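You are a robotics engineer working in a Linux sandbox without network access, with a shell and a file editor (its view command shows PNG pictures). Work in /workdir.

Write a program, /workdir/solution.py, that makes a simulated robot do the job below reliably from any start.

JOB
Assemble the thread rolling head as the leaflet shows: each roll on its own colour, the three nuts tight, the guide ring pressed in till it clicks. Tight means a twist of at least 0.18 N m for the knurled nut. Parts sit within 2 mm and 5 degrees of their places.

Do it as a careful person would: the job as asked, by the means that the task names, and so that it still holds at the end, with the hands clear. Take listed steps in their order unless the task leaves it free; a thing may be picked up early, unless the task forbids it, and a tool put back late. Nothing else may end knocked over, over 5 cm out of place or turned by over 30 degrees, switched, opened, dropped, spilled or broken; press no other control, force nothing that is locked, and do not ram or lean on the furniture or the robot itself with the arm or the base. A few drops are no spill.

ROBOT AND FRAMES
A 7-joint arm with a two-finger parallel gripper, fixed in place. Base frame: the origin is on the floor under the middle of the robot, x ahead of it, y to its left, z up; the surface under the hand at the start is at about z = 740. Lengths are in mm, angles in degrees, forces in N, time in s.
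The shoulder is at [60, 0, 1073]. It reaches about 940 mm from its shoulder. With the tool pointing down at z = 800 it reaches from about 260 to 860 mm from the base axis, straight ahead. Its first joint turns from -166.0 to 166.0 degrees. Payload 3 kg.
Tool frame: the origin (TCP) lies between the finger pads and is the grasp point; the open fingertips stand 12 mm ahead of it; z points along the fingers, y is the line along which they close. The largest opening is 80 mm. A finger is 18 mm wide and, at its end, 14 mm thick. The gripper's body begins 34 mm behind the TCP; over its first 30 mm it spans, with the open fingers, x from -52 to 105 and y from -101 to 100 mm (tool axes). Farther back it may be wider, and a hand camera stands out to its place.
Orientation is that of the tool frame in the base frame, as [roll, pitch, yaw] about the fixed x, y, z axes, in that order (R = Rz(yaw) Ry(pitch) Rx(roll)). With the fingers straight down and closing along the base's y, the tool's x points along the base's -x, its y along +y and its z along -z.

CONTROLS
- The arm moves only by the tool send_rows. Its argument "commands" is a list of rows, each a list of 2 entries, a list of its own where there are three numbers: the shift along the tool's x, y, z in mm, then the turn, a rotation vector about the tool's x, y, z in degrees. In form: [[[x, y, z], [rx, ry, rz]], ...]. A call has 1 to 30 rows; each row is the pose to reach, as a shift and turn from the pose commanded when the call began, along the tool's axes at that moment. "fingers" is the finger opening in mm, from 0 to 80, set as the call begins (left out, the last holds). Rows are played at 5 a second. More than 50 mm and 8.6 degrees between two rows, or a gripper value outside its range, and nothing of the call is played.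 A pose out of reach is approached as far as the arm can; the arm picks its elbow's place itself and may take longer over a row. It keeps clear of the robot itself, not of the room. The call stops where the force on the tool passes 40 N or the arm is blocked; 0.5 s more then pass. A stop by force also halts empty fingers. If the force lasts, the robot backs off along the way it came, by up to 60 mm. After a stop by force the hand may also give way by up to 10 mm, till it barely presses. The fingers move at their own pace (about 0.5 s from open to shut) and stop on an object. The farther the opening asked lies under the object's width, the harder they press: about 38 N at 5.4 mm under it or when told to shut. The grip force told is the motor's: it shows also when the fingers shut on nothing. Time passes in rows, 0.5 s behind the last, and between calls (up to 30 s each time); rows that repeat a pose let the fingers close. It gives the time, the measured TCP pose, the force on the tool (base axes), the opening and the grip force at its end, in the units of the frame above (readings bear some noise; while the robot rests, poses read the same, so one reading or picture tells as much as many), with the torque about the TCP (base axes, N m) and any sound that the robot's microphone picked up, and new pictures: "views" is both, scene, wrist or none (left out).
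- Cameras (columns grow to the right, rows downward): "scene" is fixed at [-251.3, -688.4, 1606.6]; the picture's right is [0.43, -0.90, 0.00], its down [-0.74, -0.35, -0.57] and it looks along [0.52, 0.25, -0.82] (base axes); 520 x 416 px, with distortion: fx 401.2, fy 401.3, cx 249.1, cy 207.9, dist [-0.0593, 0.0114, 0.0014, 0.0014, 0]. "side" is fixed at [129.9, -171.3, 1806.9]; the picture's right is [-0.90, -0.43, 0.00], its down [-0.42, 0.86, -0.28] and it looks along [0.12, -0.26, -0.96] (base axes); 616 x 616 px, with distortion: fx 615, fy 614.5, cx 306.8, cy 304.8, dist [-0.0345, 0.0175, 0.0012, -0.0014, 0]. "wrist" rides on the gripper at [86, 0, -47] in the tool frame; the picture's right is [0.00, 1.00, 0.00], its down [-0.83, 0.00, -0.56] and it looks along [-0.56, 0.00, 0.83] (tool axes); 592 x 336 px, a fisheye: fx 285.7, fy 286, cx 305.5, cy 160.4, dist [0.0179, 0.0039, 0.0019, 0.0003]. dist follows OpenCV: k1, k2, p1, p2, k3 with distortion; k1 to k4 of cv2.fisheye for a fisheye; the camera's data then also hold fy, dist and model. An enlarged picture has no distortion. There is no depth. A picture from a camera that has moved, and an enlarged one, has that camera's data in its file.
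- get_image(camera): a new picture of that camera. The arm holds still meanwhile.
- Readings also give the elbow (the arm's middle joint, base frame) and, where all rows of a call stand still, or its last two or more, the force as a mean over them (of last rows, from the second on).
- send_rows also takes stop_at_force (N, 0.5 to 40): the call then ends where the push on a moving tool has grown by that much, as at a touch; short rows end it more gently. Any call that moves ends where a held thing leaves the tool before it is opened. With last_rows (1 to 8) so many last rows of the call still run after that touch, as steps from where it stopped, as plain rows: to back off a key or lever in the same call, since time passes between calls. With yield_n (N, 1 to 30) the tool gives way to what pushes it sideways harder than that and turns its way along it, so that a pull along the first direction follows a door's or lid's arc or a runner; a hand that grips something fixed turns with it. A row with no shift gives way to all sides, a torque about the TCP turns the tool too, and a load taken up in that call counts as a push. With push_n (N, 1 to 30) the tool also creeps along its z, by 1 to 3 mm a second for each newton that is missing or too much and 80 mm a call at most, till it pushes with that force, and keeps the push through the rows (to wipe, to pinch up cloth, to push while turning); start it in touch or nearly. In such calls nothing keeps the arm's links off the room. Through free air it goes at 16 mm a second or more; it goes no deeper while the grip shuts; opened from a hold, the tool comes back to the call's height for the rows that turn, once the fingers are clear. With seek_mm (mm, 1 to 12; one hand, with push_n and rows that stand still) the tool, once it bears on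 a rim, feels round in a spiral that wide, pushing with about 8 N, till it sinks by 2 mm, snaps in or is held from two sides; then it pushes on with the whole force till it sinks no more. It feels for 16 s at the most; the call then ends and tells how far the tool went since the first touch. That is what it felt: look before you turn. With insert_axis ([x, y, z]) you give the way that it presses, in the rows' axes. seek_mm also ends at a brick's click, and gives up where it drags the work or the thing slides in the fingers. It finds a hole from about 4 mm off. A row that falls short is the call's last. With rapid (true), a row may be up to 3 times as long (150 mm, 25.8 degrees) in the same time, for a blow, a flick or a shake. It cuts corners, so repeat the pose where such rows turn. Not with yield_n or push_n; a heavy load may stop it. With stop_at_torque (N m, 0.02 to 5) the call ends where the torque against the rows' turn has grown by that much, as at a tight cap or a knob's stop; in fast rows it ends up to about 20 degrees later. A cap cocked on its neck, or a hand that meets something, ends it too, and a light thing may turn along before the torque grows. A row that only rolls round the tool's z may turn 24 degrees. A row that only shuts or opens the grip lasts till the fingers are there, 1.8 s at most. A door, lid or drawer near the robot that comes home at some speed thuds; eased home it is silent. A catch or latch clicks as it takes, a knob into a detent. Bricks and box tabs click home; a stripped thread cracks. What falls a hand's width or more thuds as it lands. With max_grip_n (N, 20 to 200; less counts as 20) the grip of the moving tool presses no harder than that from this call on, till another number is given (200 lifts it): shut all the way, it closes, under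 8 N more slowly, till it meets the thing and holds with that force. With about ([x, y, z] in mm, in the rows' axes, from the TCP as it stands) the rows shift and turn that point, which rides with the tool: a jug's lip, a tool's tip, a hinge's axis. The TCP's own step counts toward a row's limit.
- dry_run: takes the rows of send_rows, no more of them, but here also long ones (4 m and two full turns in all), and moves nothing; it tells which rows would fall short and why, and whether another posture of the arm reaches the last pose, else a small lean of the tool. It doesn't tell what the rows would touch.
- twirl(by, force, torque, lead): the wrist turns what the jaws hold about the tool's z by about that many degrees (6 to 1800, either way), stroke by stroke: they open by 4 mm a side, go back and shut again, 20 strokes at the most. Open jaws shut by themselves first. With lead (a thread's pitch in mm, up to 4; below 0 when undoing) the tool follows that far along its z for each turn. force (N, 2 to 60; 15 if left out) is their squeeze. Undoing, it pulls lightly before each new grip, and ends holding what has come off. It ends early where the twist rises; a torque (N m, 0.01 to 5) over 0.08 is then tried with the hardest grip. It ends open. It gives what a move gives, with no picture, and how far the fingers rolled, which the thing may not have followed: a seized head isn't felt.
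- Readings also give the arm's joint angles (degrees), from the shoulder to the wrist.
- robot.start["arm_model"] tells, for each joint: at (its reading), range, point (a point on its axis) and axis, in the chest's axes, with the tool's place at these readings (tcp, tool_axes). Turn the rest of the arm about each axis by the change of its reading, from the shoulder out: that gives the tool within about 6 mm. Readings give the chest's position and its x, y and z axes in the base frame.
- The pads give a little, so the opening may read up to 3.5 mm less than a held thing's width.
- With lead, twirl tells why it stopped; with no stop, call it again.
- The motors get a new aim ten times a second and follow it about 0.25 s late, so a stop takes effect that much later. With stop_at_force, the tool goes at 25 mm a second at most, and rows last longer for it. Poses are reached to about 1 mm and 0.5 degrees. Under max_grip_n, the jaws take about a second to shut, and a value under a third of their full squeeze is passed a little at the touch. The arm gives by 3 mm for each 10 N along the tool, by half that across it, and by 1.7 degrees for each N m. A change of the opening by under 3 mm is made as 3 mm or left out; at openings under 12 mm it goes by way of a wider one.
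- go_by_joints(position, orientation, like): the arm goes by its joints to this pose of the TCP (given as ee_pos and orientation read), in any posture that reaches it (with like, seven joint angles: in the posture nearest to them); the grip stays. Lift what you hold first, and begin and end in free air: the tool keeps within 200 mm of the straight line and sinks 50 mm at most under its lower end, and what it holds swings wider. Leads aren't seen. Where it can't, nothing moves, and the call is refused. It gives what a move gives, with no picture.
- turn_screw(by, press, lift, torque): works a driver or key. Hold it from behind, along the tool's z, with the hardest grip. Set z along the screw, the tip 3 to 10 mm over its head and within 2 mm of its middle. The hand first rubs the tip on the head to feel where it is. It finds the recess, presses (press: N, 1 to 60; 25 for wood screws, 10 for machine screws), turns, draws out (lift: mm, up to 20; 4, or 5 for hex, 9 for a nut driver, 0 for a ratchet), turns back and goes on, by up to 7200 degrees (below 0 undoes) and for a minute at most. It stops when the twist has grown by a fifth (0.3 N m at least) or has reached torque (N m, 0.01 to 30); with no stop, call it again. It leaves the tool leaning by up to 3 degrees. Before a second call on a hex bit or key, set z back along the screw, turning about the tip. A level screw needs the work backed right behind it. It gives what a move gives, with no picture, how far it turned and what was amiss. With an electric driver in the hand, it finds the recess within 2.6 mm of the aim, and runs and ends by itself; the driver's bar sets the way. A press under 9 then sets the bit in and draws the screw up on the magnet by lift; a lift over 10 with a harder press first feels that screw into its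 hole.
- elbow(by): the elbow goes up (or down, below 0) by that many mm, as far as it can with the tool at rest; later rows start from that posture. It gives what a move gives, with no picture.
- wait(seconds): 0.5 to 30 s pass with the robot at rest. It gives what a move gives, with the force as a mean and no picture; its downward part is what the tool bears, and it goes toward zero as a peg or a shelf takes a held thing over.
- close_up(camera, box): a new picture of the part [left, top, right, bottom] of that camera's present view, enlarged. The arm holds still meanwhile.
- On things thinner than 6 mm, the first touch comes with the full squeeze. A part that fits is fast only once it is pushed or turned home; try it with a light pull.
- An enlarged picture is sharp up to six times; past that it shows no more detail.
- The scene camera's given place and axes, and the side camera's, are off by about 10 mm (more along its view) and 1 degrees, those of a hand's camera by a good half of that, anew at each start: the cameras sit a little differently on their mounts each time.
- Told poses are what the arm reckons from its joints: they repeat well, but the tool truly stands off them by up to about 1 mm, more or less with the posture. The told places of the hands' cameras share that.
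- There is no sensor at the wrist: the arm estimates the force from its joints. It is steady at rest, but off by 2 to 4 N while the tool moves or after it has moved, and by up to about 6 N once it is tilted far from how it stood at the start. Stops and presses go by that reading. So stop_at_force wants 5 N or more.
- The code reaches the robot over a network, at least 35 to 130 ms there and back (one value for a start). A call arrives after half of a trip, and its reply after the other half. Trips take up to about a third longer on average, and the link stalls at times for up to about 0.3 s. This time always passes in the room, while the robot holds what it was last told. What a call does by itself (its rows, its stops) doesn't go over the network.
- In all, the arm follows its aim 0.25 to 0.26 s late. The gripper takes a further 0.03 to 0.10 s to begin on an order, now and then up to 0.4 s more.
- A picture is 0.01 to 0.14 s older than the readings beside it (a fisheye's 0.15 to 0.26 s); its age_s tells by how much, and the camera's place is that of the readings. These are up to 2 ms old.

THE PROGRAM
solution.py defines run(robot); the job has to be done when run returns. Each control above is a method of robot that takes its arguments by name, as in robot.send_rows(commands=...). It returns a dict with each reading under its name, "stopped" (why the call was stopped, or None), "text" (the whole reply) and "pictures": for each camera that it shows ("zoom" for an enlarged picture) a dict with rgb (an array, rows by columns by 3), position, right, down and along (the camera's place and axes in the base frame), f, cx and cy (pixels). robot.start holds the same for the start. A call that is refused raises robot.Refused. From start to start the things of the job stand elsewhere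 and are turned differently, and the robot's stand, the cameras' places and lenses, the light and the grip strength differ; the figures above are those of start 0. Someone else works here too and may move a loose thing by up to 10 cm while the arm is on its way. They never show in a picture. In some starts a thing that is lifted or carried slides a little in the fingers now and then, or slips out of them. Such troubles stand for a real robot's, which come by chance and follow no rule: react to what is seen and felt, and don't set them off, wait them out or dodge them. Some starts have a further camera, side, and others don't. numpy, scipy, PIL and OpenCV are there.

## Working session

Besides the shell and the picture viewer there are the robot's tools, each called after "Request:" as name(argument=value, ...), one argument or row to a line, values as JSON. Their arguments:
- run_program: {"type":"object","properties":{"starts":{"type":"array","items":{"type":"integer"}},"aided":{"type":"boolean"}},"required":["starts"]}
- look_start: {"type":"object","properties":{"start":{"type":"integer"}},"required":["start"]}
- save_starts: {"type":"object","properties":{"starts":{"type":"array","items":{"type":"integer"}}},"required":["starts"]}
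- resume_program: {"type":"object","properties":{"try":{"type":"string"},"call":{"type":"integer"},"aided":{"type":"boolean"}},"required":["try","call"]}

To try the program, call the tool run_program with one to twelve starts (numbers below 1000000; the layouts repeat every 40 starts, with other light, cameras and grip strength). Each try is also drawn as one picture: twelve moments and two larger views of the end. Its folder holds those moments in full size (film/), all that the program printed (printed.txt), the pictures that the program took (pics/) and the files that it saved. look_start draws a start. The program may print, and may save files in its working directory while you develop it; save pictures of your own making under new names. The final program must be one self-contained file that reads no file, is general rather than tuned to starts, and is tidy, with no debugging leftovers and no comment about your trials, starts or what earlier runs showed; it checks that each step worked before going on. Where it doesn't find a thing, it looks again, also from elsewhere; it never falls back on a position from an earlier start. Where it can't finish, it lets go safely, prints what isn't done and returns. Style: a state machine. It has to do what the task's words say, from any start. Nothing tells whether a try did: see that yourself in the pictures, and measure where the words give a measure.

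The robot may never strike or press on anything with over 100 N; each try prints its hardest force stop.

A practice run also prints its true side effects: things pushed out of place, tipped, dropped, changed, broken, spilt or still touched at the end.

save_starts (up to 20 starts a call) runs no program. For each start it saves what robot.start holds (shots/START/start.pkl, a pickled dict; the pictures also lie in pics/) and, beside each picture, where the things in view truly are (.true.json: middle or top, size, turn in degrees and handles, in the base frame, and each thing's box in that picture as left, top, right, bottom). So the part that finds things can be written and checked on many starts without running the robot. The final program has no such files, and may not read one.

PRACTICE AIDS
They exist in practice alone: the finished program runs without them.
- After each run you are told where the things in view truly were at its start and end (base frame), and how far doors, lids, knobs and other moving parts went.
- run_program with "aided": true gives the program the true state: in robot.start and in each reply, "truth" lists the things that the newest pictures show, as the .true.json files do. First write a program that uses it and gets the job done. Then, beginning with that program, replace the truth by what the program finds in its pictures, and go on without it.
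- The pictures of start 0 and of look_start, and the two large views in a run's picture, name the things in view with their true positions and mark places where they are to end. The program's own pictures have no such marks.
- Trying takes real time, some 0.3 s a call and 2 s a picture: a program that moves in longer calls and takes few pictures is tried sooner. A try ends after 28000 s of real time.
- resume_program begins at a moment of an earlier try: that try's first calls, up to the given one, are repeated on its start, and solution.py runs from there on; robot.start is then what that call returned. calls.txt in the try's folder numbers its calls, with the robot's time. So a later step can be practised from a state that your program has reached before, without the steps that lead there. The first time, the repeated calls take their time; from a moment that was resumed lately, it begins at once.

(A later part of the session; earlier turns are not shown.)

Request:
run_program(
  starts=[518,410,411,412,413,414,415,416,417,418,419,420],
)

```text
start 518: the program ran to its end; ended at 1021 s after 504 calls; force stops 0; side effects: none; picture: runs/048_start518/film.png
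truly, at the start (base frame, mm): roll spindle middle [397.0, 377.0, 763.0], turned -3.0 degrees; bronze bush middle [180.0, 456.0, 753.0], turned 36.0 degrees; red thread roll middle [377.0, 140.0, 753.0], turned 14.0 degrees; spacer sleeve middle [531.0, -19.0, 753.0], turned 65.0 degrees; roll spindle middle [438.0, 418.0, 763.0], turned 71.0 degrees; bronze bush middle [390.0, 218.0, 753.0], turned -17.0 degrees; yellow thread roll middle [252.0, 243.0, 753.0], turned 14.0 degrees; spacer sleeve middle [554.0, 94.0, 753.0], turned 82.0 degrees; roll spindle middle [116.0, 510.0, 763.0], turned 13.0 degrees; bronze bush middle [427.0, 193.0, 753.0], turned 148.0 degrees; blue thread roll middle [309.0, 309.0, 753.0], turned -6.0 degrees; spacer sleeve middle [667.0, -65.0, 753.0], turned 62.0 degrees; head plate middle [660.0, 138.0, 748.0], turned -14.0 degrees; knurled nut middle [856.0, 338.0, 748.0], turned -120.0 degrees; knurled nut middle [768.0, 253.0, 748.0], turned -37.0 degrees; knurled nut middle [638.0, 283.0, 748.0], turned 160.0 degrees
truly, at the end (base frame, mm): roll spindle middle [465.0, 266.0, 820.0], turned 92.0 degrees; bronze bush middle [479.0, 322.0, 823.0], turned -17.0 degrees; red thread roll middle [465.0, 267.0, 823.0], turned 55.0 degrees; spacer sleeve middle [525.0, 327.0, 823.0], turned 90.0 degrees; roll spindle middle [520.0, 282.0, 820.0], turned 158.0 degrees; bronze bush middle [520.0, 282.0, 823.0], turned -20.0 degrees; yellow thread roll middle [479.0, 323.0, 823.0], turned 18.0 degrees; spacer sleeve middle [502.0, 240.0, 823.0], turned 157.0 degrees; roll spindle middle [479.0, 322.0, 820.0], turned -33.0 degrees; bronze bush middle [465.0, 266.0, 823.0], turned 180.0 degrees; blue thread roll middle [520.0, 282.0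, 823.0], turned 2.0 degrees; spacer sleeve middle [438.0, 303.0, 823.0], turned 32.0 degrees; head plate middle [495.0, 296.0, 845.0], turned -45.0 degrees; knurled nut middle [438.0, 303.0, 852.0], turned 139.0 degrees; knurled nut middle [525.0, 327.0, 852.0], turned -73.0 degrees; knurled nut middle [501.0, 240.0, 852.0], turned 22.0 degrees
The head is assembled.

start 410: the program ran to its end; ended at 870 s after 462 calls; force stops 0; side effects: none; picture: runs/048_start410/film.png
truly, at the start (base frame, mm): roll spindle middle [482.0, 113.0, 763.0], turned 121.0 degrees; bronze bush middle [620.0, 239.0, 753.0], turned 25.0 degrees; red thread roll middle [495.0, 20.0, 753.0], turned 76.0 degrees; spacer sleeve middle [447.0, -293.0, 753.0], turned 47.0 degrees; roll spindle middle [681.0, 73.0, 763.0], turned -83.0 degrees; bronze bush middle [434.0, 11.0, 753.0], turned -19.0 degrees; yellow thread roll middle [364.0, 150.0, 753.0], turned -54.0 degrees; spacer sleeve middle [672.0, -544.0, 753.0], turned 62.0 degrees; roll spindle middle [681.0, -248.0, 763.0], turned -116.0 degrees; bronze bush middle [626.0, -75.0, 753.0], turned -37.0 degrees; blue thread roll middle [391.0, -165.0, 753.0], turned 83.0 degrees; spacer sleeve middle [504.0, -371.0, 753.0], turned 104.0 degrees; head plate middle [650.0, -431.0, 748.0], turned -7.0 degrees; knurled nut middle [368.0, -282.0, 748.0], turned -23.0 degrees; knurled nut middle [415.0, -438.0, 748.0], turned 154.0 degrees; knurled nut middle [358.0, -445.0, 748.0], turned -85.0 degrees
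truly, at the end (base frame, mm): roll spindle middle [566.0, -161.0, 819.0], turned 85.0 degrees; bronze bush middle [566.0, -161.0, 823.0], turned -19.0 degrees; red thread roll middle [518.0, -190.0, 823.0], turned 16.0 degrees; spacer sleeve middle [525.0, -235.0, 823.0], turned 92.0 degrees; roll spindle middle [567.0, -219.0, 820.0], turned -113.0 degrees; bronze bush middle [567.0, -218.0, 823.0], turned -39.0 degrees; yellow thread roll middle [566.0, -161.0, 823.0], turned -64.0 degrees; spacer sleeve middle [524.0, -145.0, 823.0], turned -176.0 degrees; roll spindle middle [517.0, -190.0, 819.0], turned -135.0 degrees; bronze bush middle [517.0, -190.0, 823.0], turned -13.0 degrees; blue thread roll middle [566.0, -218.0, 823.0], turned 88.0 degrees; spacer sleeve middle [603.0, -190.0, 823.0], turned 154.0 degrees; head plate middle [546.0, -182.0, 845.0], turned 30.0 degrees; knurled nut middle [524.0, -235.0, 852.0], turned -24.0 degrees; knurled nut middle [602.0, -190.0, 852.0], turned 151.0 degrees; knurled nut middle [524.0, -145.0, 852.0], turned -92.0 degrees
The head is assembled.

start 411: the program ran to its end; ended at 848 s after 457 calls; force stops 0; side effects: none; picture: runs/048_start411/film.png
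truly, at the start (base frame, mm): roll spindle middle [239.0, 484.0, 763.0], turned -116.0 degrees; bronze bush middle [415.0, 528.0, 753.0], turned 66.0 degrees; red thread roll middle [286.0, 360.0, 753.0], turned -63.0 degrees; spacer sleeve middle [428.0, 206.0, 753.0], turned 66.0 degrees; roll spindle middle [207.0, 733.0, 763.0], turned 85.0 degrees; bronze bush middle [229.0, 634.0, 753.0], turned 168.0 degrees; yellow thread roll middle [212.0, 556.0, 753.0], turned -31.0 degrees; spacer sleeve middle [671.0, 182.0, 753.0], turned -142.0 degrees; roll spindle middle [281.0, 466.0, 763.0], turned -174.0 degrees; bronze bush middle [125.0, 699.0, 753.0], turned 76.0 degrees; blue thread roll middle [102.0, 548.0, 753.0], turned -65.0 degrees; spacer sleeve middle [369.0, 288.0, 753.0], turned -29.0 degrees; head plate middle [640.0, 319.0, 748.0], turned 102.0 degrees; knurled nut middle [522.0, 247.0, 748.0], turned -67.0 degrees; knurled nut middle [792.0, 110.0, 748.0], turned 90.0 degrees; knurled nut middle [668.0, 48.0, 748.0], turned -150.0 degrees
truly, at the end (base frame, mm): roll spindle middle [484.0, 388.0, 819.0], turned -156.0 degrees; bronze bush middle [429.0, 372.0, 823.0], turned -154.0 degrees; red thread roll middle [429.0, 372.0, 823.0], turned 47.0 degrees; spacer sleeve middle [489.0, 433.0, 823.0], turned 61.0 degrees; roll spindle middle [444.0, 428.0, 819.0], turned 55.0 degrees; bronze bush middle [485.0, 387.0, 823.0], turned 123.0 degrees; yellow thread roll middle [444.0, 428.0, 823.0], turned -46.0 degrees; spacer sleeve middle [402.0, 410.0, 823.0], turned -11.0 degrees; roll spindle middle [429.0, 373.0, 820.0], turned 172.0 degrees; bronze bush middle [444.0, 428.0, 823.0], turned 22.0 degrees; blue thread roll middle [485.0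, 387.0, 823.0], turned -125.0 degrees; spacer sleeve middle [466.0, 346.0, 823.0], turned 22.0 degrees; head plate middle [445.0, 399.0, 845.0], turned 75.0 degrees; knurled nut middle [466.0, 346.0, 852.0], turned -118.0 degrees; knurled nut middle [402.0, 409.0, 852.0], turned 63.0 degrees; knurled nut middle [489.0, 433.0, 852.0], turned -142.0 degrees
carry: stopped in row 4: the held thing left the tool; the commanded pose is now the measured one
The head is assembled.

start 412: the program ran to its end; ended at 870 s after 462 calls; force stops 0; side effects: none; picture: runs/048_start412/film.png
truly, at the start (base frame, mm): roll spindle middle [637.0, -150.0, 763.0], turned -169.0 degrees; bronze bush middle [476.0, 236.0, 753.0], turned -160.0 degrees; red thread roll middle [405.0, -270.0, 753.0], turned -70.0 degrees; spacer sleeve middle [377.0, -215.0, 753.0], turned 77.0 degrees; roll spindle middle [552.0, 0.0, 763.0], turned 129.0 degrees; bronze bush middle [674.0, -200.0, 753.0], turned 63.0 degrees; yellow thread roll middle [714.0, 35.0, 753.0], turned 66.0 degrees; spacer sleeve middle [449.0, -141.0, 753.0], turned 151.0 degrees; roll spindle middle [770.0, 56.0, 763.0], turned -147.0 degrees; bronze bush middle [449.0, -76.0, 753.0], turned 170.0 degrees; blue thread roll middle [475.0, 82.0, 753.0], turned -100.0 degrees; spacer sleeve middle [360.0, -486.0, 753.0], turned 54.0 degrees; head plate middle [573.0, -369.0, 748.0], turned 63.0 degrees; knurled nut middle [456.0, -400.0, 748.0], turned 78.0 degrees; knurled nut middle [411.0, -546.0, 748.0], turned 23.0 degrees; knurled nut middle [389.0, -647.0, 748.0], turned -127.0 degrees
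truly, at the end (base frame, mm): roll spindle middle [517.0, -190.0, 819.0], turned 170.0 degrees; bronze bush middle [567.0, -161.0, 823.0], turned 145.0 degrees; red thread roll middle [517.0, -190.0, 823.0], turned -101.0 degrees; spacer sleeve middle [603.0, -190.0, 823.0], turned 92.0 degrees; roll spindle middle [566.0, -218.0, 819.0], turned 104.0 degrees; bronze bush middle [517.0, -190.0, 823.0], turned -54.0 degrees; yellow thread roll middle [567.0, -161.0, 823.0], turned 91.0 degrees; spacer sleeve middle [524.0, -234.0, 823.0], turned -170.0 degrees; roll spindle middle [567.0, -161.0, 819.0], turned 34.0 degrees; bronze bush middle [566.0, -218.0, 823.0], turned -175.0 degrees; blue thread roll middle [566.0, -219.0, 823.0], turned -131.0 degrees; spacer sleeve middle [525.0, -145.0, 823.0], turned 34.0 degrees; head plate middle [546.0, -182.0, 845.0], turned 30.0 degrees; knurled nut middle [524.0, -235.0, 852.0], turned 83.0 degrees; knurled nut middle [602.0, -190.0, 852.0], turned 32.0 degrees; knurled nut middle [524.0, -145.0, 852.0], turned -122.0 degrees
The head is assembled.

start 413: the program ran to its end; ended at 913 s after 471 calls; force stops 0; side effects: none; picture: runs/048_start413/film.png
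truly, at the start (base frame, mm): roll spindle middle [567.0, 512.0, 763.0], turned -64.0 degrees; bronze bush middle [627.0, 315.0, 753.0], turned 51.0 degrees; red thread roll middle [354.0, 435.0, 753.0], turned -135.0 degrees; spacer sleeve middle [663.0, 46.0, 753.0], turned 29.0 degrees; roll spindle middle [394.0, 723.0, 763.0], turned 76.0 degrees; bronze bush middle [404.0, 641.0, 753.0], turned 29.0 degrees; yellow thread roll middle [203.0, 545.0, 753.0], turned 81.0 degrees; spacer sleeve middle [434.0, 228.0, 753.0], turned 106.0 degrees; roll spindle middle [471.0, 205.0, 763.0], turned 95.0 degrees; bronze bush middle [340.0, 375.0, 753.0], turned 26.0 degrees; blue thread roll middle [499.0, 95.0, 753.0], turned -168.0 degrees; spacer sleeve middle [706.0, 85.0, 753.0], turned 68.0 degrees; head plate middle [607.0, 207.0, 748.0], turned 136.0 degrees; knurled nut middle [766.0, 217.0, 748.0], turned 61.0 degrees; knurled nut middle [701.0, 10.0, 748.0], turned -33.0 degrees; knurled nut middle [624.0, -3.0, 748.0], turned 49.0 degrees
truly, at the end (base frame, mm): roll spindle middle [520.0, 352.0, 819.0], turned -34.0 degrees; bronze bush middle [465.0, 338.0, 823.0], turned 32.0 degrees; red thread roll middle [464.0, 338.0, 823.0], turned -59.0 degrees; spacer sleeve middle [438.0, 374.0, 823.0], turned 19.0 degrees; roll spindle middle [479.0, 393.0, 819.0], turned 34.0 degrees; bronze bush middle [479.0, 393.0, 823.0], turned -10.0 degrees; yellow thread roll middle [479.0, 393.0, 823.0], turned 65.0 degrees; spacer sleeve middle [501.0, 310.0, 823.0], turned 160.0 degrees; roll spindle middle [464.0, 337.0, 819.0], turned 68.0 degrees; bronze bush middle [520.0, 352.0, 823.0], turned 51.0 degrees; blue thread roll middle [520.0, 352.0, 823.0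], turned -153.0 degrees; spacer sleeve middle [525.0, 398.0, 823.0], turned 88.0 degrees; head plate middle [490.0, 353.0, 845.0], turned -165.0 degrees; knurled nut middle [501.0, 310.0, 852.0], turned 51.0 degrees; knurled nut middle [438.0, 374.0, 852.0], turned -47.0 degrees; knurled nut middle [525.0, 397.0, 852.0], turned 59.0 degrees
approach: the bronze bush is not where it was
The head is assembled.

start 414: the program ran to its end; ended at 822 s after 446 calls; force stops 0; side effects: none; picture: runs/048_start414/film.png
truly, at the start (base frame, mm): roll spindle middle [623.0, 425.0, 763.0], turned -141.0 degrees; bronze bush middle [780.0, 121.0, 753.0], turned 44.0 degrees; red thread roll middle [784.0, 284.0, 753.0], turned -8.0 degrees; spacer sleeve middle [579.0, -174.0, 753.0], turned -115.0 degrees; roll spindle middle [650.0, 523.0, 763.0], turned -90.0 degrees; bronze bush middle [472.0, 338.0, 753.0], turned -5.0 degrees; yellow thread roll middle [520.0, 468.0, 753.0], turned 179.0 degrees; spacer sleeve middle [524.0, -285.0, 753.0], turned 29.0 degrees; roll spindle middle [839.0, 368.0, 763.0], turned 158.0 degrees; bronze bush middle [486.0, 229.0, 753.0], turned -46.0 degrees; blue thread roll middle [799.0, 188.0, 753.0], turned -107.0 degrees; spacer sleeve middle [605.0, -16.0, 753.0], turned 97.0 degrees; head plate middle [497.0, 79.0, 748.0], turned -89.0 degrees; knurled nut middle [548.0, -49.0, 748.0], turned -139.0 degrees; knurled nut middle [652.0, -35.0, 748.0], turned -12.0 degrees; knurled nut middle [780.0, -289.0, 748.0], turned 30.0 degrees
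truly, at the end (base frame, mm): roll spindle middle [617.0, 110.0, 819.0], turned -165.0 degrees; bronze bush middle [617.0, 110.0, 823.0], turned -71.0 degrees; red thread roll middle [618.0, 111.0, 823.0], turned 7.0 degrees; spacer sleeve middle [703.0, 110.0, 823.0], turned -115.0 degrees; roll spindle middle [667.0, 139.0, 819.0], turned -120.0 degrees; bronze bush middle [667.0, 139.0, 823.0], turned -71.0 degrees; yellow thread roll middle [667.0, 139.0, 823.0], turned 159.0 degrees; spacer sleeve middle [624.0, 155.0, 823.0], turned -20.0 degrees; roll spindle middle [667.0, 81.0, 819.0], turned 139.0 degrees; bronze bush middle [666.0, 81.0, 823.0], turned -36.0 degrees; blue thread roll middle [667.0, 82.0, 823.0], turned -72.0 degrees; spacer sleeve middle [624.0, 65.0, 823.0], turned 87.0 degrees; head plate middle [659.0, 110.0, 845.0], turned -90.0 degrees; knurled nut middle [702.0, 110.0, 852.0], turned -157.0 degrees; knurled nut middle [624.0, 65.0, 852.0], turned -75.0 degrees; knurled nut middle [624.0, 155.0, 852.0], turned 62.0 degrees
The head is assembled.

start 415: the program ran to its end; ended at 969 s after 502 calls; force stops 0; side effects: none; picture: runs/048_start415/film.png
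truly, at the start (base frame, mm): roll spindle middle [273.0, 371.0, 763.0], turned 123.0 degrees; bronze bush middle [583.0, 399.0, 753.0], turned -171.0 degrees; red thread roll middle [360.0, 361.0, 753.0], turned 84.0 degrees; spacer sleeve middle [466.0, 143.0, 753.0], turned -28.0 degrees; roll spindle middle [295.0, 434.0, 763.0], turned -159.0 degrees; bronze bush middle [294.0, 502.0, 753.0], turned -83.0 degrees; yellow thread roll middle [158.0, 437.0, 753.0], turned -118.0 degrees; spacer sleeve middle [474.0, 82.0, 753.0], turned -19.0 degrees; roll spindle middle [434.0, 335.0, 763.0], turned 61.0 degrees; bronze bush middle [181.0, 562.0, 753.0], turned 62.0 degrees; blue thread roll middle [322.0, 225.0, 753.0], turned 163.0 degrees; spacer sleeve middle [472.0, 21.0, 753.0], turned -118.0 degrees; head plate middle [667.0, 95.0, 748.0], turned 92.0 degrees; knurled nut middle [718.0, -87.0, 748.0], turned -117.0 degrees; knurled nut middle [811.0, 146.0, 748.0], turned 108.0 degrees; knurled nut middle [559.0, -64.0, 748.0], turned 77.0 degrees
truly, at the end (base frame, mm): roll spindle middle [500.0, 231.0, 820.0], turned -156.0 degrees; bronze bush middle [500.0, 231.0, 823.0], turned 90.0 degrees; red thread roll middle [500.0, 231.0, 823.0], turned 94.0 degrees; spacer sleeve middle [537.0, 205.0, 823.0], turned -163.0 degrees; roll spindle middle [555.0, 246.0, 820.0], turned 167.0 degrees; bronze bush middle [555.0, 246.0, 823.0], turned -117.0 degrees; yellow thread roll middle [515.0, 286.0, 823.0], turned -134.0 degrees; spacer sleeve middle [560.0, 291.0, 823.0], turned -3.0 degrees; roll spindle middle [515.0, 286.0, 819.0], turned -24.0 degrees; bronze bush middle [515.0, 286.0, 823.0], turned 2.0 degrees; blue thread roll middle [555.0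, 246.0, 823.0], turned 148.0 degrees; spacer sleeve middle [474.0, 268.0, 823.0], turned -158.0 degrees; head plate middle [515.0, 256.0, 845.0], turned 75.0 degrees; knurled nut middle [473.0, 268.0, 852.0], turned -123.0 degrees; knurled nut middle [537.0, 204.0, 852.0], turned 102.0 degrees; knurled nut middle [560.0, 291.0, 852.0], turned 90.0 degrees
carry: stopped in row 11: the held thing left the tool; the commanded pose is now the measured one
relay: stopped in row 7: the held thing left the tool; the commanded pose is now the measured one
The head is assembled.

start 416: the program ran to its end; ended at 884 s after 471 calls; force stops 0; side effects: none; picture: runs/048_start416/film.png
truly, at the start (base frame, mm): roll spindle middle [564.0, 517.0, 763.0], turned 47.0 degrees; bronze bush middle [384.0, 382.0, 753.0], turned 80.0 degrees; red thread roll middle [370.0, 481.0, 753.0], turned 133.0 degrees; spacer sleeve middle [847.0, 133.0, 753.0], turned 169.0 degrees; roll spindle middle [448.0, 294.0, 763.0], turned -168.0 degrees; bronze bush middle [499.0, 285.0, 753.0], turned -22.0 degrees; yellow thread roll middle [301.0, 523.0, 753.0], turned -140.0 degrees; spacer sleeve middle [637.0, 311.0, 753.0], turned -141.0 degrees; roll spindle middle [607.0, 531.0, 763.0], turned -28.0 degrees; bronze bush middle [235.0, 467.0, 753.0], turned -75.0 degrees; blue thread roll middle [444.0, 187.0, 753.0], turned -111.0 degrees; spacer sleeve middle [632.0, 54.0, 753.0], turned -162.0 degrees; head plate middle [577.0, 228.0, 748.0], turned 44.0 degrees; knurled nut middle [702.0, 160.0, 748.0], turned -170.0 degrees; knurled nut middle [726.0, 96.0, 748.0], turned 2.0 degrees; knurled nut middle [879.0, 190.0, 748.0], turned -41.0 degrees
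truly, at the end (base frame, mm): roll spindle middle [555.0, 387.0, 819.0], turned -112.0 degrees; bronze bush middle [555.0, 387.0, 823.0], turned 120.0 degrees; red thread roll middle [500.0, 372.0, 823.0], turned 108.0 degrees; spacer sleeve middle [473.0, 410.0, 823.0], turned 104.0 degrees; roll spindle middle [500.0, 373.0, 819.0], turned -163.0 degrees; bronze bush middle [500.0, 372.0, 823.0], turned -111.0 degrees; yellow thread roll middle [515.0, 427.0, 823.0], turned -145.0 degrees; spacer sleeve middle [537.0, 346.0, 823.0], turned -176.0 degrees; roll spindle middle [515.0, 428.0, 819.0], turned 21.0 degrees; bronze bush middle [515.0, 427.0, 823.0], turned -120.0 degrees; blue thread roll middle [555.0, 387.0, 823.0], turned -111.0 degrees; spacer sleeve middle [560.0, 433.0, 823.0], turned -143.0 degrees; head plate middle [515.0, 398.0, 845.0], turned 75.0 degrees; knurled nut middle [537.0, 346.0, 852.0], turned -177.0 degrees; knurled nut middle [560.0, 433.0, 852.0], turned 9.0 degrees; knurled nut middle [473.0, 409.0, 852.0], turned -67.0 degrees
The head is assembled.

start 417: the program ran to its end; ended at 872 s after 464 calls; force stops 0; side effects: none; picture: runs/048_start417/film.png
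truly, at the start (base frame, mm): roll spindle middle [493.0, -170.0, 763.0], turned 93.0 degrees; bronze bush middle [358.0, -212.0, 753.0], turned -101.0 degrees; red thread roll middle [408.0, -43.0, 753.0], turned -7.0 degrees; spacer sleeve middle [204.0, -237.0, 753.0], turned -66.0 degrees; roll spindle middle [423.0, -379.0, 763.0], turned -44.0 degrees; bronze bush middle [357.0, -298.0, 753.0], turned -44.0 degrees; yellow thread roll middle [274.0, -189.0, 753.0], turned -89.0 degrees; spacer sleeve middle [-87.0, -600.0, 753.0], turned 63.0 degrees; roll spindle middle [241.0, -269.0, 763.0], turned 166.0 degrees; bronze bush middle [329.0, -259.0, 753.0], turned -163.0 degrees; blue thread roll middle [130.0, -437.0, 753.0], turned -87.0 degrees; spacer sleeve middle [138.0, -275.0, 753.0], turned 135.0 degrees; head plate middle [166.0, -615.0, 748.0], turned 56.0 degrees; knurled nut middle [181.0, -302.0, 748.0], turned -108.0 degrees; knurled nut middle [121.0, -738.0, 748.0], turned 83.0 degrees; knurled nut middle [-9.0, -615.0, 748.0], turned 49.0 degrees
truly, at the end (base frame, mm): roll spindle middle [322.0, -409.0, 819.0], turned 59.0 degrees; bronze bush middle [321.0, -409.0, 823.0], turned -136.0 degrees; red thread roll middle [266.0, -394.0, 823.0], turned -26.0 degrees; spacer sleeve middle [239.0, -431.0, 823.0], turned -33.0 degrees; roll spindle middle [267.0, -394.0, 819.0], turned 41.0 degrees; bronze bush middle [267.0, -394.0, 823.0], turned 92.0 degrees; yellow thread roll middle [322.0, -409.0, 823.0], turned -97.0 degrees; spacer sleeve middle [304.0, -367.0, 823.0], turned 42.0 degrees; roll spindle middle [281.0, -449.0, 820.0], turned 156.0 degrees; bronze bush middle [281.0, -449.0, 823.0], turned -143.0 degrees; blue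 thread roll middle [281.0, -449.0, 823.0], turned -103.0 degrees; spacer sleeve middle [327.0, -454.0, 823.0], turned 123.0 degrees; head plate middle [281.0, -420.0, 845.0], turned 105.0 degrees; knurled nut middle [240.0, -431.0, 852.0], turned -124.0 degrees; knurled nut middle [303.0, -367.0, 852.0], turned 65.0 degrees; knurled nut middle [327.0, -454.0, 852.0], turned -172.0 degrees
approach: the knurled nut is not where it was
The head is assembled.

start 418: the program ran to its end; ended at 1035 s after 525 calls; force stops 0; side effects: none; picture: runs/048_start418/film.png
truly, at the start (base frame, mm): roll spindle middle [423.0, 560.0, 763.0], turned -24.0 degrees; bronze bush middle [355.0, 599.0, 753.0], turned 98.0 degrees; red thread roll middle [525.0, 469.0, 753.0], turned -81.0 degrees; spacer sleeve middle [367.0, 445.0, 753.0], turned 119.0 degrees; roll spindle middle [707.0, 547.0, 763.0], turned 131.0 degrees; bronze bush middle [439.0, 510.0, 753.0], turned 91.0 degrees; yellow thread roll middle [527.0, 586.0, 753.0], turned 9.0 degrees; spacer sleeve middle [362.0, 147.0, 753.0], turned -50.0 degrees; roll spindle middle [412.0, 316.0, 763.0], turned -78.0 degrees; bronze bush middle [380.0, 384.0, 753.0], turned -25.0 degrees; blue thread roll middle [691.0, 482.0, 753.0], turned -93.0 degrees; spacer sleeve middle [454.0, 122.0, 753.0], turned -107.0 degrees; head plate middle [639.0, 153.0, 748.0], turned -57.0 degrees; knurled nut middle [604.0, 11.0, 748.0], turned -23.0 degrees; knurled nut middle [498.0, 191.0, 748.0], turned 24.0 degrees; knurled nut middle [751.0, -5.0, 748.0], turned -4.0 degrees
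truly, at the end (base frame, mm): roll spindle middle [567.0, 282.0, 819.0], turned -54.0 degrees; bronze bush middle [567.0, 338.0, 823.0], turned 13.0 degrees; red thread roll middle [518.0, 309.0, 823.0], turned -163.0 degrees; spacer sleeve middle [602.0, 310.0, 823.0], turned 44.0 degrees; roll spindle middle [567.0, 339.0, 820.0], turned 117.0 degrees; bronze bush middle [567.0, 282.0, 823.0], turned 76.0 degrees; yellow thread roll middle [567.0, 338.0, 823.0], turned -10.0 degrees; spacer sleeve middle [524.0, 355.0, 823.0], turned 25.0 degrees; roll spindle middle [517.0, 310.0, 820.0], turned -26.0 degrees; bronze bush middle [518.0, 310.0, 823.0], turned -65.0 degrees; blue thread roll middle [567.0, 282.0, 823.0], turned -135.0 degrees; spacer sleeve middle [524.0, 264.0, 823.0], turned -79.0 degrees; head plate middle [560.0, 310.0, 845.0], turned -90.0 degrees; knurled nut middle [602.0, 310.0, 852.0], turned -22.0 degrees; knurled nut middle [524.0, 265.0, 852.0], turned -24.0 degrees; knurled nut middle [524.0, 355.0, 852.0], turned -120.0 degrees
carry: stopped in row 4: the held thing left the tool; the commanded pose is now the measured one
carry: stopped in row 20: the held thing left the tool; the commanded pose is now the measured one
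The head is assembled.

start 419: the program ran to its end; ended at 1154 s after 585 calls; force stops 0; side effects: none; picture: runs/048_start419/film.png
truly, at the start (base frame, mm): roll spindle middle [316.0, 302.0, 763.0], turned -57.0 degrees; bronze bush middle [549.0, 439.0, 753.0], turned 172.0 degrees; red thread roll middle [503.0, 486.0, 753.0], turned -131.0 degrees; spacer sleeve middle [271.0, 298.0, 753.0], turned 41.0 degrees; roll spindle middle [468.0, 533.0, 763.0], turned 167.0 degrees; bronze bush middle [179.0, 340.0, 753.0], turned -174.0 degrees; yellow thread roll middle [319.0, 429.0, 753.0], turned 129.0 degrees; spacer sleeve middle [517.0, 151.0, 753.0], turned -153.0 degrees; roll spindle middle [251.0, 510.0, 763.0], turned -164.0 degrees; bronze bush middle [381.0, 591.0, 753.0], turned 40.0 degrees; blue thread roll middle [248.0, 363.0, 753.0], turned -51.0 degrees; spacer sleeve middle [484.0, 35.0, 753.0], turned -31.0 degrees; head plate middle [633.0, 181.0, 748.0], turned 142.0 degrees; knurled nut middle [623.0, -36.0, 748.0], turned -161.0 degrees; knurled nut middle [436.0, 68.0, 748.0], turned 52.0 degrees; knurled nut middle [766.0, 208.0, 748.0], turned -36.0 degrees
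truly, at the end (base frame, mm): roll spindle middle [429.0, 302.0, 819.0], turned -45.0 degrees; bronze bush middle [429.0, 302.0, 823.0], turned -174.0 degrees; red thread roll middle [429.0, 303.0, 823.0], turned -76.0 degrees; spacer sleeve middle [402.0, 339.0, 823.0], turned -149.0 degrees; roll spindle middle [484.0, 317.0, 820.0], turned 150.0 degrees; bronze bush middle [484.0, 317.0, 823.0], turned 146.0 degrees; yellow thread roll middle [444.0, 358.0, 823.0], turned 109.0 degrees; spacer sleeve middle [466.0, 275.0, 823.0], turned -108.0 degrees; roll spindle middle [444.0, 357.0, 819.0], turned 171.0 degrees; bronze bush middle [444.0, 358.0, 823.0], turned 0.0 degrees; blue thread roll middle [484.0, 317.0, 823.0], turned -86.0 degrees; spacer sleeve middle [490.0, 362.0, 823.0], turned -11.0 degrees; head plate middle [454.0, 317.0, 845.0], turned -165.0 degrees; knurled nut middle [489.0, 362.0, 852.0], turned -64.0 degrees; knurled nut middle [466.0, 275.0, 852.0], turned 150.0 degrees; knurled nut middle [402.0, 339.0, 852.0], turned 145.0 degrees
carry: stopped in row 5: the held thing left the tool; the commanded pose is now the measured one
approach: the knurled nut is not where it was
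carry: stopped in row 10: the held thing left the tool; the commanded pose is now the measured one
carry: stopped in row 20: the held thing left the tool; the commanded pose is now the measured one
The head is assembled.

start 420: the program ran to its end; ended at 813 s after 435 calls; force stops 0; side effects: none; picture: runs/048_start420/film.png
truly, at the start (base frame, mm): roll spindle middle [364.0, 653.0, 763.0], turned 80.0 degrees; bronze bush middle [536.0, 153.0, 753.0], turned -17.0 degrees; red thread roll middle [381.0, 420.0, 753.0], turned -179.0 degrees; spacer sleeve middle [581.0, 79.0, 753.0], turned 39.0 degrees; roll spindle middle [365.0, 237.0, 763.0], turned 121.0 degrees; bronze bush middle [105.0, 469.0, 753.0], turned 142.0 degrees; yellow thread roll middle [269.0, 650.0, 753.0], turned 124.0 degrees; spacer sleeve middle [329.0, 380.0, 753.0], turned -51.0 degrees; roll spindle middle [385.0, 338.0, 763.0], turned 84.0 degrees; bronze bush middle [493.0, 535.0, 753.0], turned -46.0 degrees; blue thread roll middle [269.0, 488.0, 753.0], turned -46.0 degrees; spacer sleeve middle [768.0, 165.0, 753.0], turned -178.0 degrees; head plate middle [687.0, 222.0, 748.0], turned -130.0 degrees; knurled nut middle [596.0, 185.0, 748.0], turned 131.0 degrees; knurled nut middle [728.0, -25.0, 748.0], turned -49.0 degrees; knurled nut middle [644.0, 86.0, 748.0], turned -85.0 degrees
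truly, at the end (base frame, mm): roll spindle middle [515.0, 357.0, 819.0], turned 55.0 degrees; bronze bush middle [500.0, 302.0, 823.0], turned 42.0 degrees; red thread roll middle [500.0, 303.0, 823.0], turned 161.0 degrees; spacer sleeve middle [561.0, 362.0, 823.0], turned 54.0 degrees; roll spindle middle [555.0, 317.0, 819.0], turned 116.0 degrees; yellow thread roll middle [515.0, 358.0, 823.0], turned 114.0 degrees; spacer sleeve middle [536.0, 275.0, 823.0], turned -21.0 degrees; roll spindle middle [500.0, 302.0, 819.0], turned 113.0 degrees; bronze bush middle [555.0, 317.0, 823.0], turned -51.0 degrees; blue thread roll middle [555.0, 317.0, 823.0], turned -86.0 degrees; spacer sleeve middle [473.0, 339.0, 823.0], turned -48.0 degrees; head plate middle [529.0, 332.0, 845.0], turned -45.0 degrees; knurled nut middle [537.0, 275.0, 852.0], turned 61.0 degrees; knurled nut middle [473.0, 339.0, 852.0], turned -67.0 degrees; knurled nut middle [560.0, 362.0, 852.0], turned -87.0 degrees; flanged guide ring middle [523.0, 326.0, 854.0], turned 68.0 degrees
The head is assembled.
```

```bash
cd /workdir; cat m35.py; python3 m35.py 048; ls runs/048_start410 runs/048_start410/film
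```

```text
import glob,sys,os
from PIL import Image, ImageDraw
run=sys.argv[1]
ds=sorted(glob.glob(f'runs/{run}_start*'))
W,H=400,260
M=Image.new('RGB',(W*4,H*((len(ds)+3)//4)))
for i,d in enumerate(ds):
    im=Image.open(d+'/film.png').convert('RGB')
    z=sorted(glob.glob(d+'/pics/*_zoom.png'),key=lambda p:int(os.path.basename(p).split('_')[0]))[-1]
    im=Image.open(z).convert('RGB'); im.thumbnail((W,H))
    M.paste(im,((i%4)*W,(i//4)*H))
    ImageDraw.Draw(M).text(((i%4)*W+4,(i//4)*H+4),d.split('_')[-1],fill=(255,255,0))
M.save(f'mont_{run}.png')
runs/048_start410:
calls.txt
film
film.png
pics
printed.txt
solution.py

runs/048_start410/film:
00_0s.png
01_41s.png
02_68s.png
03_109s.png
04_158s.png
05_200s.png
06_288s.png
07_364s.png
08_506s.png
09_696s.png
10_772s.png
11_870s.png
```

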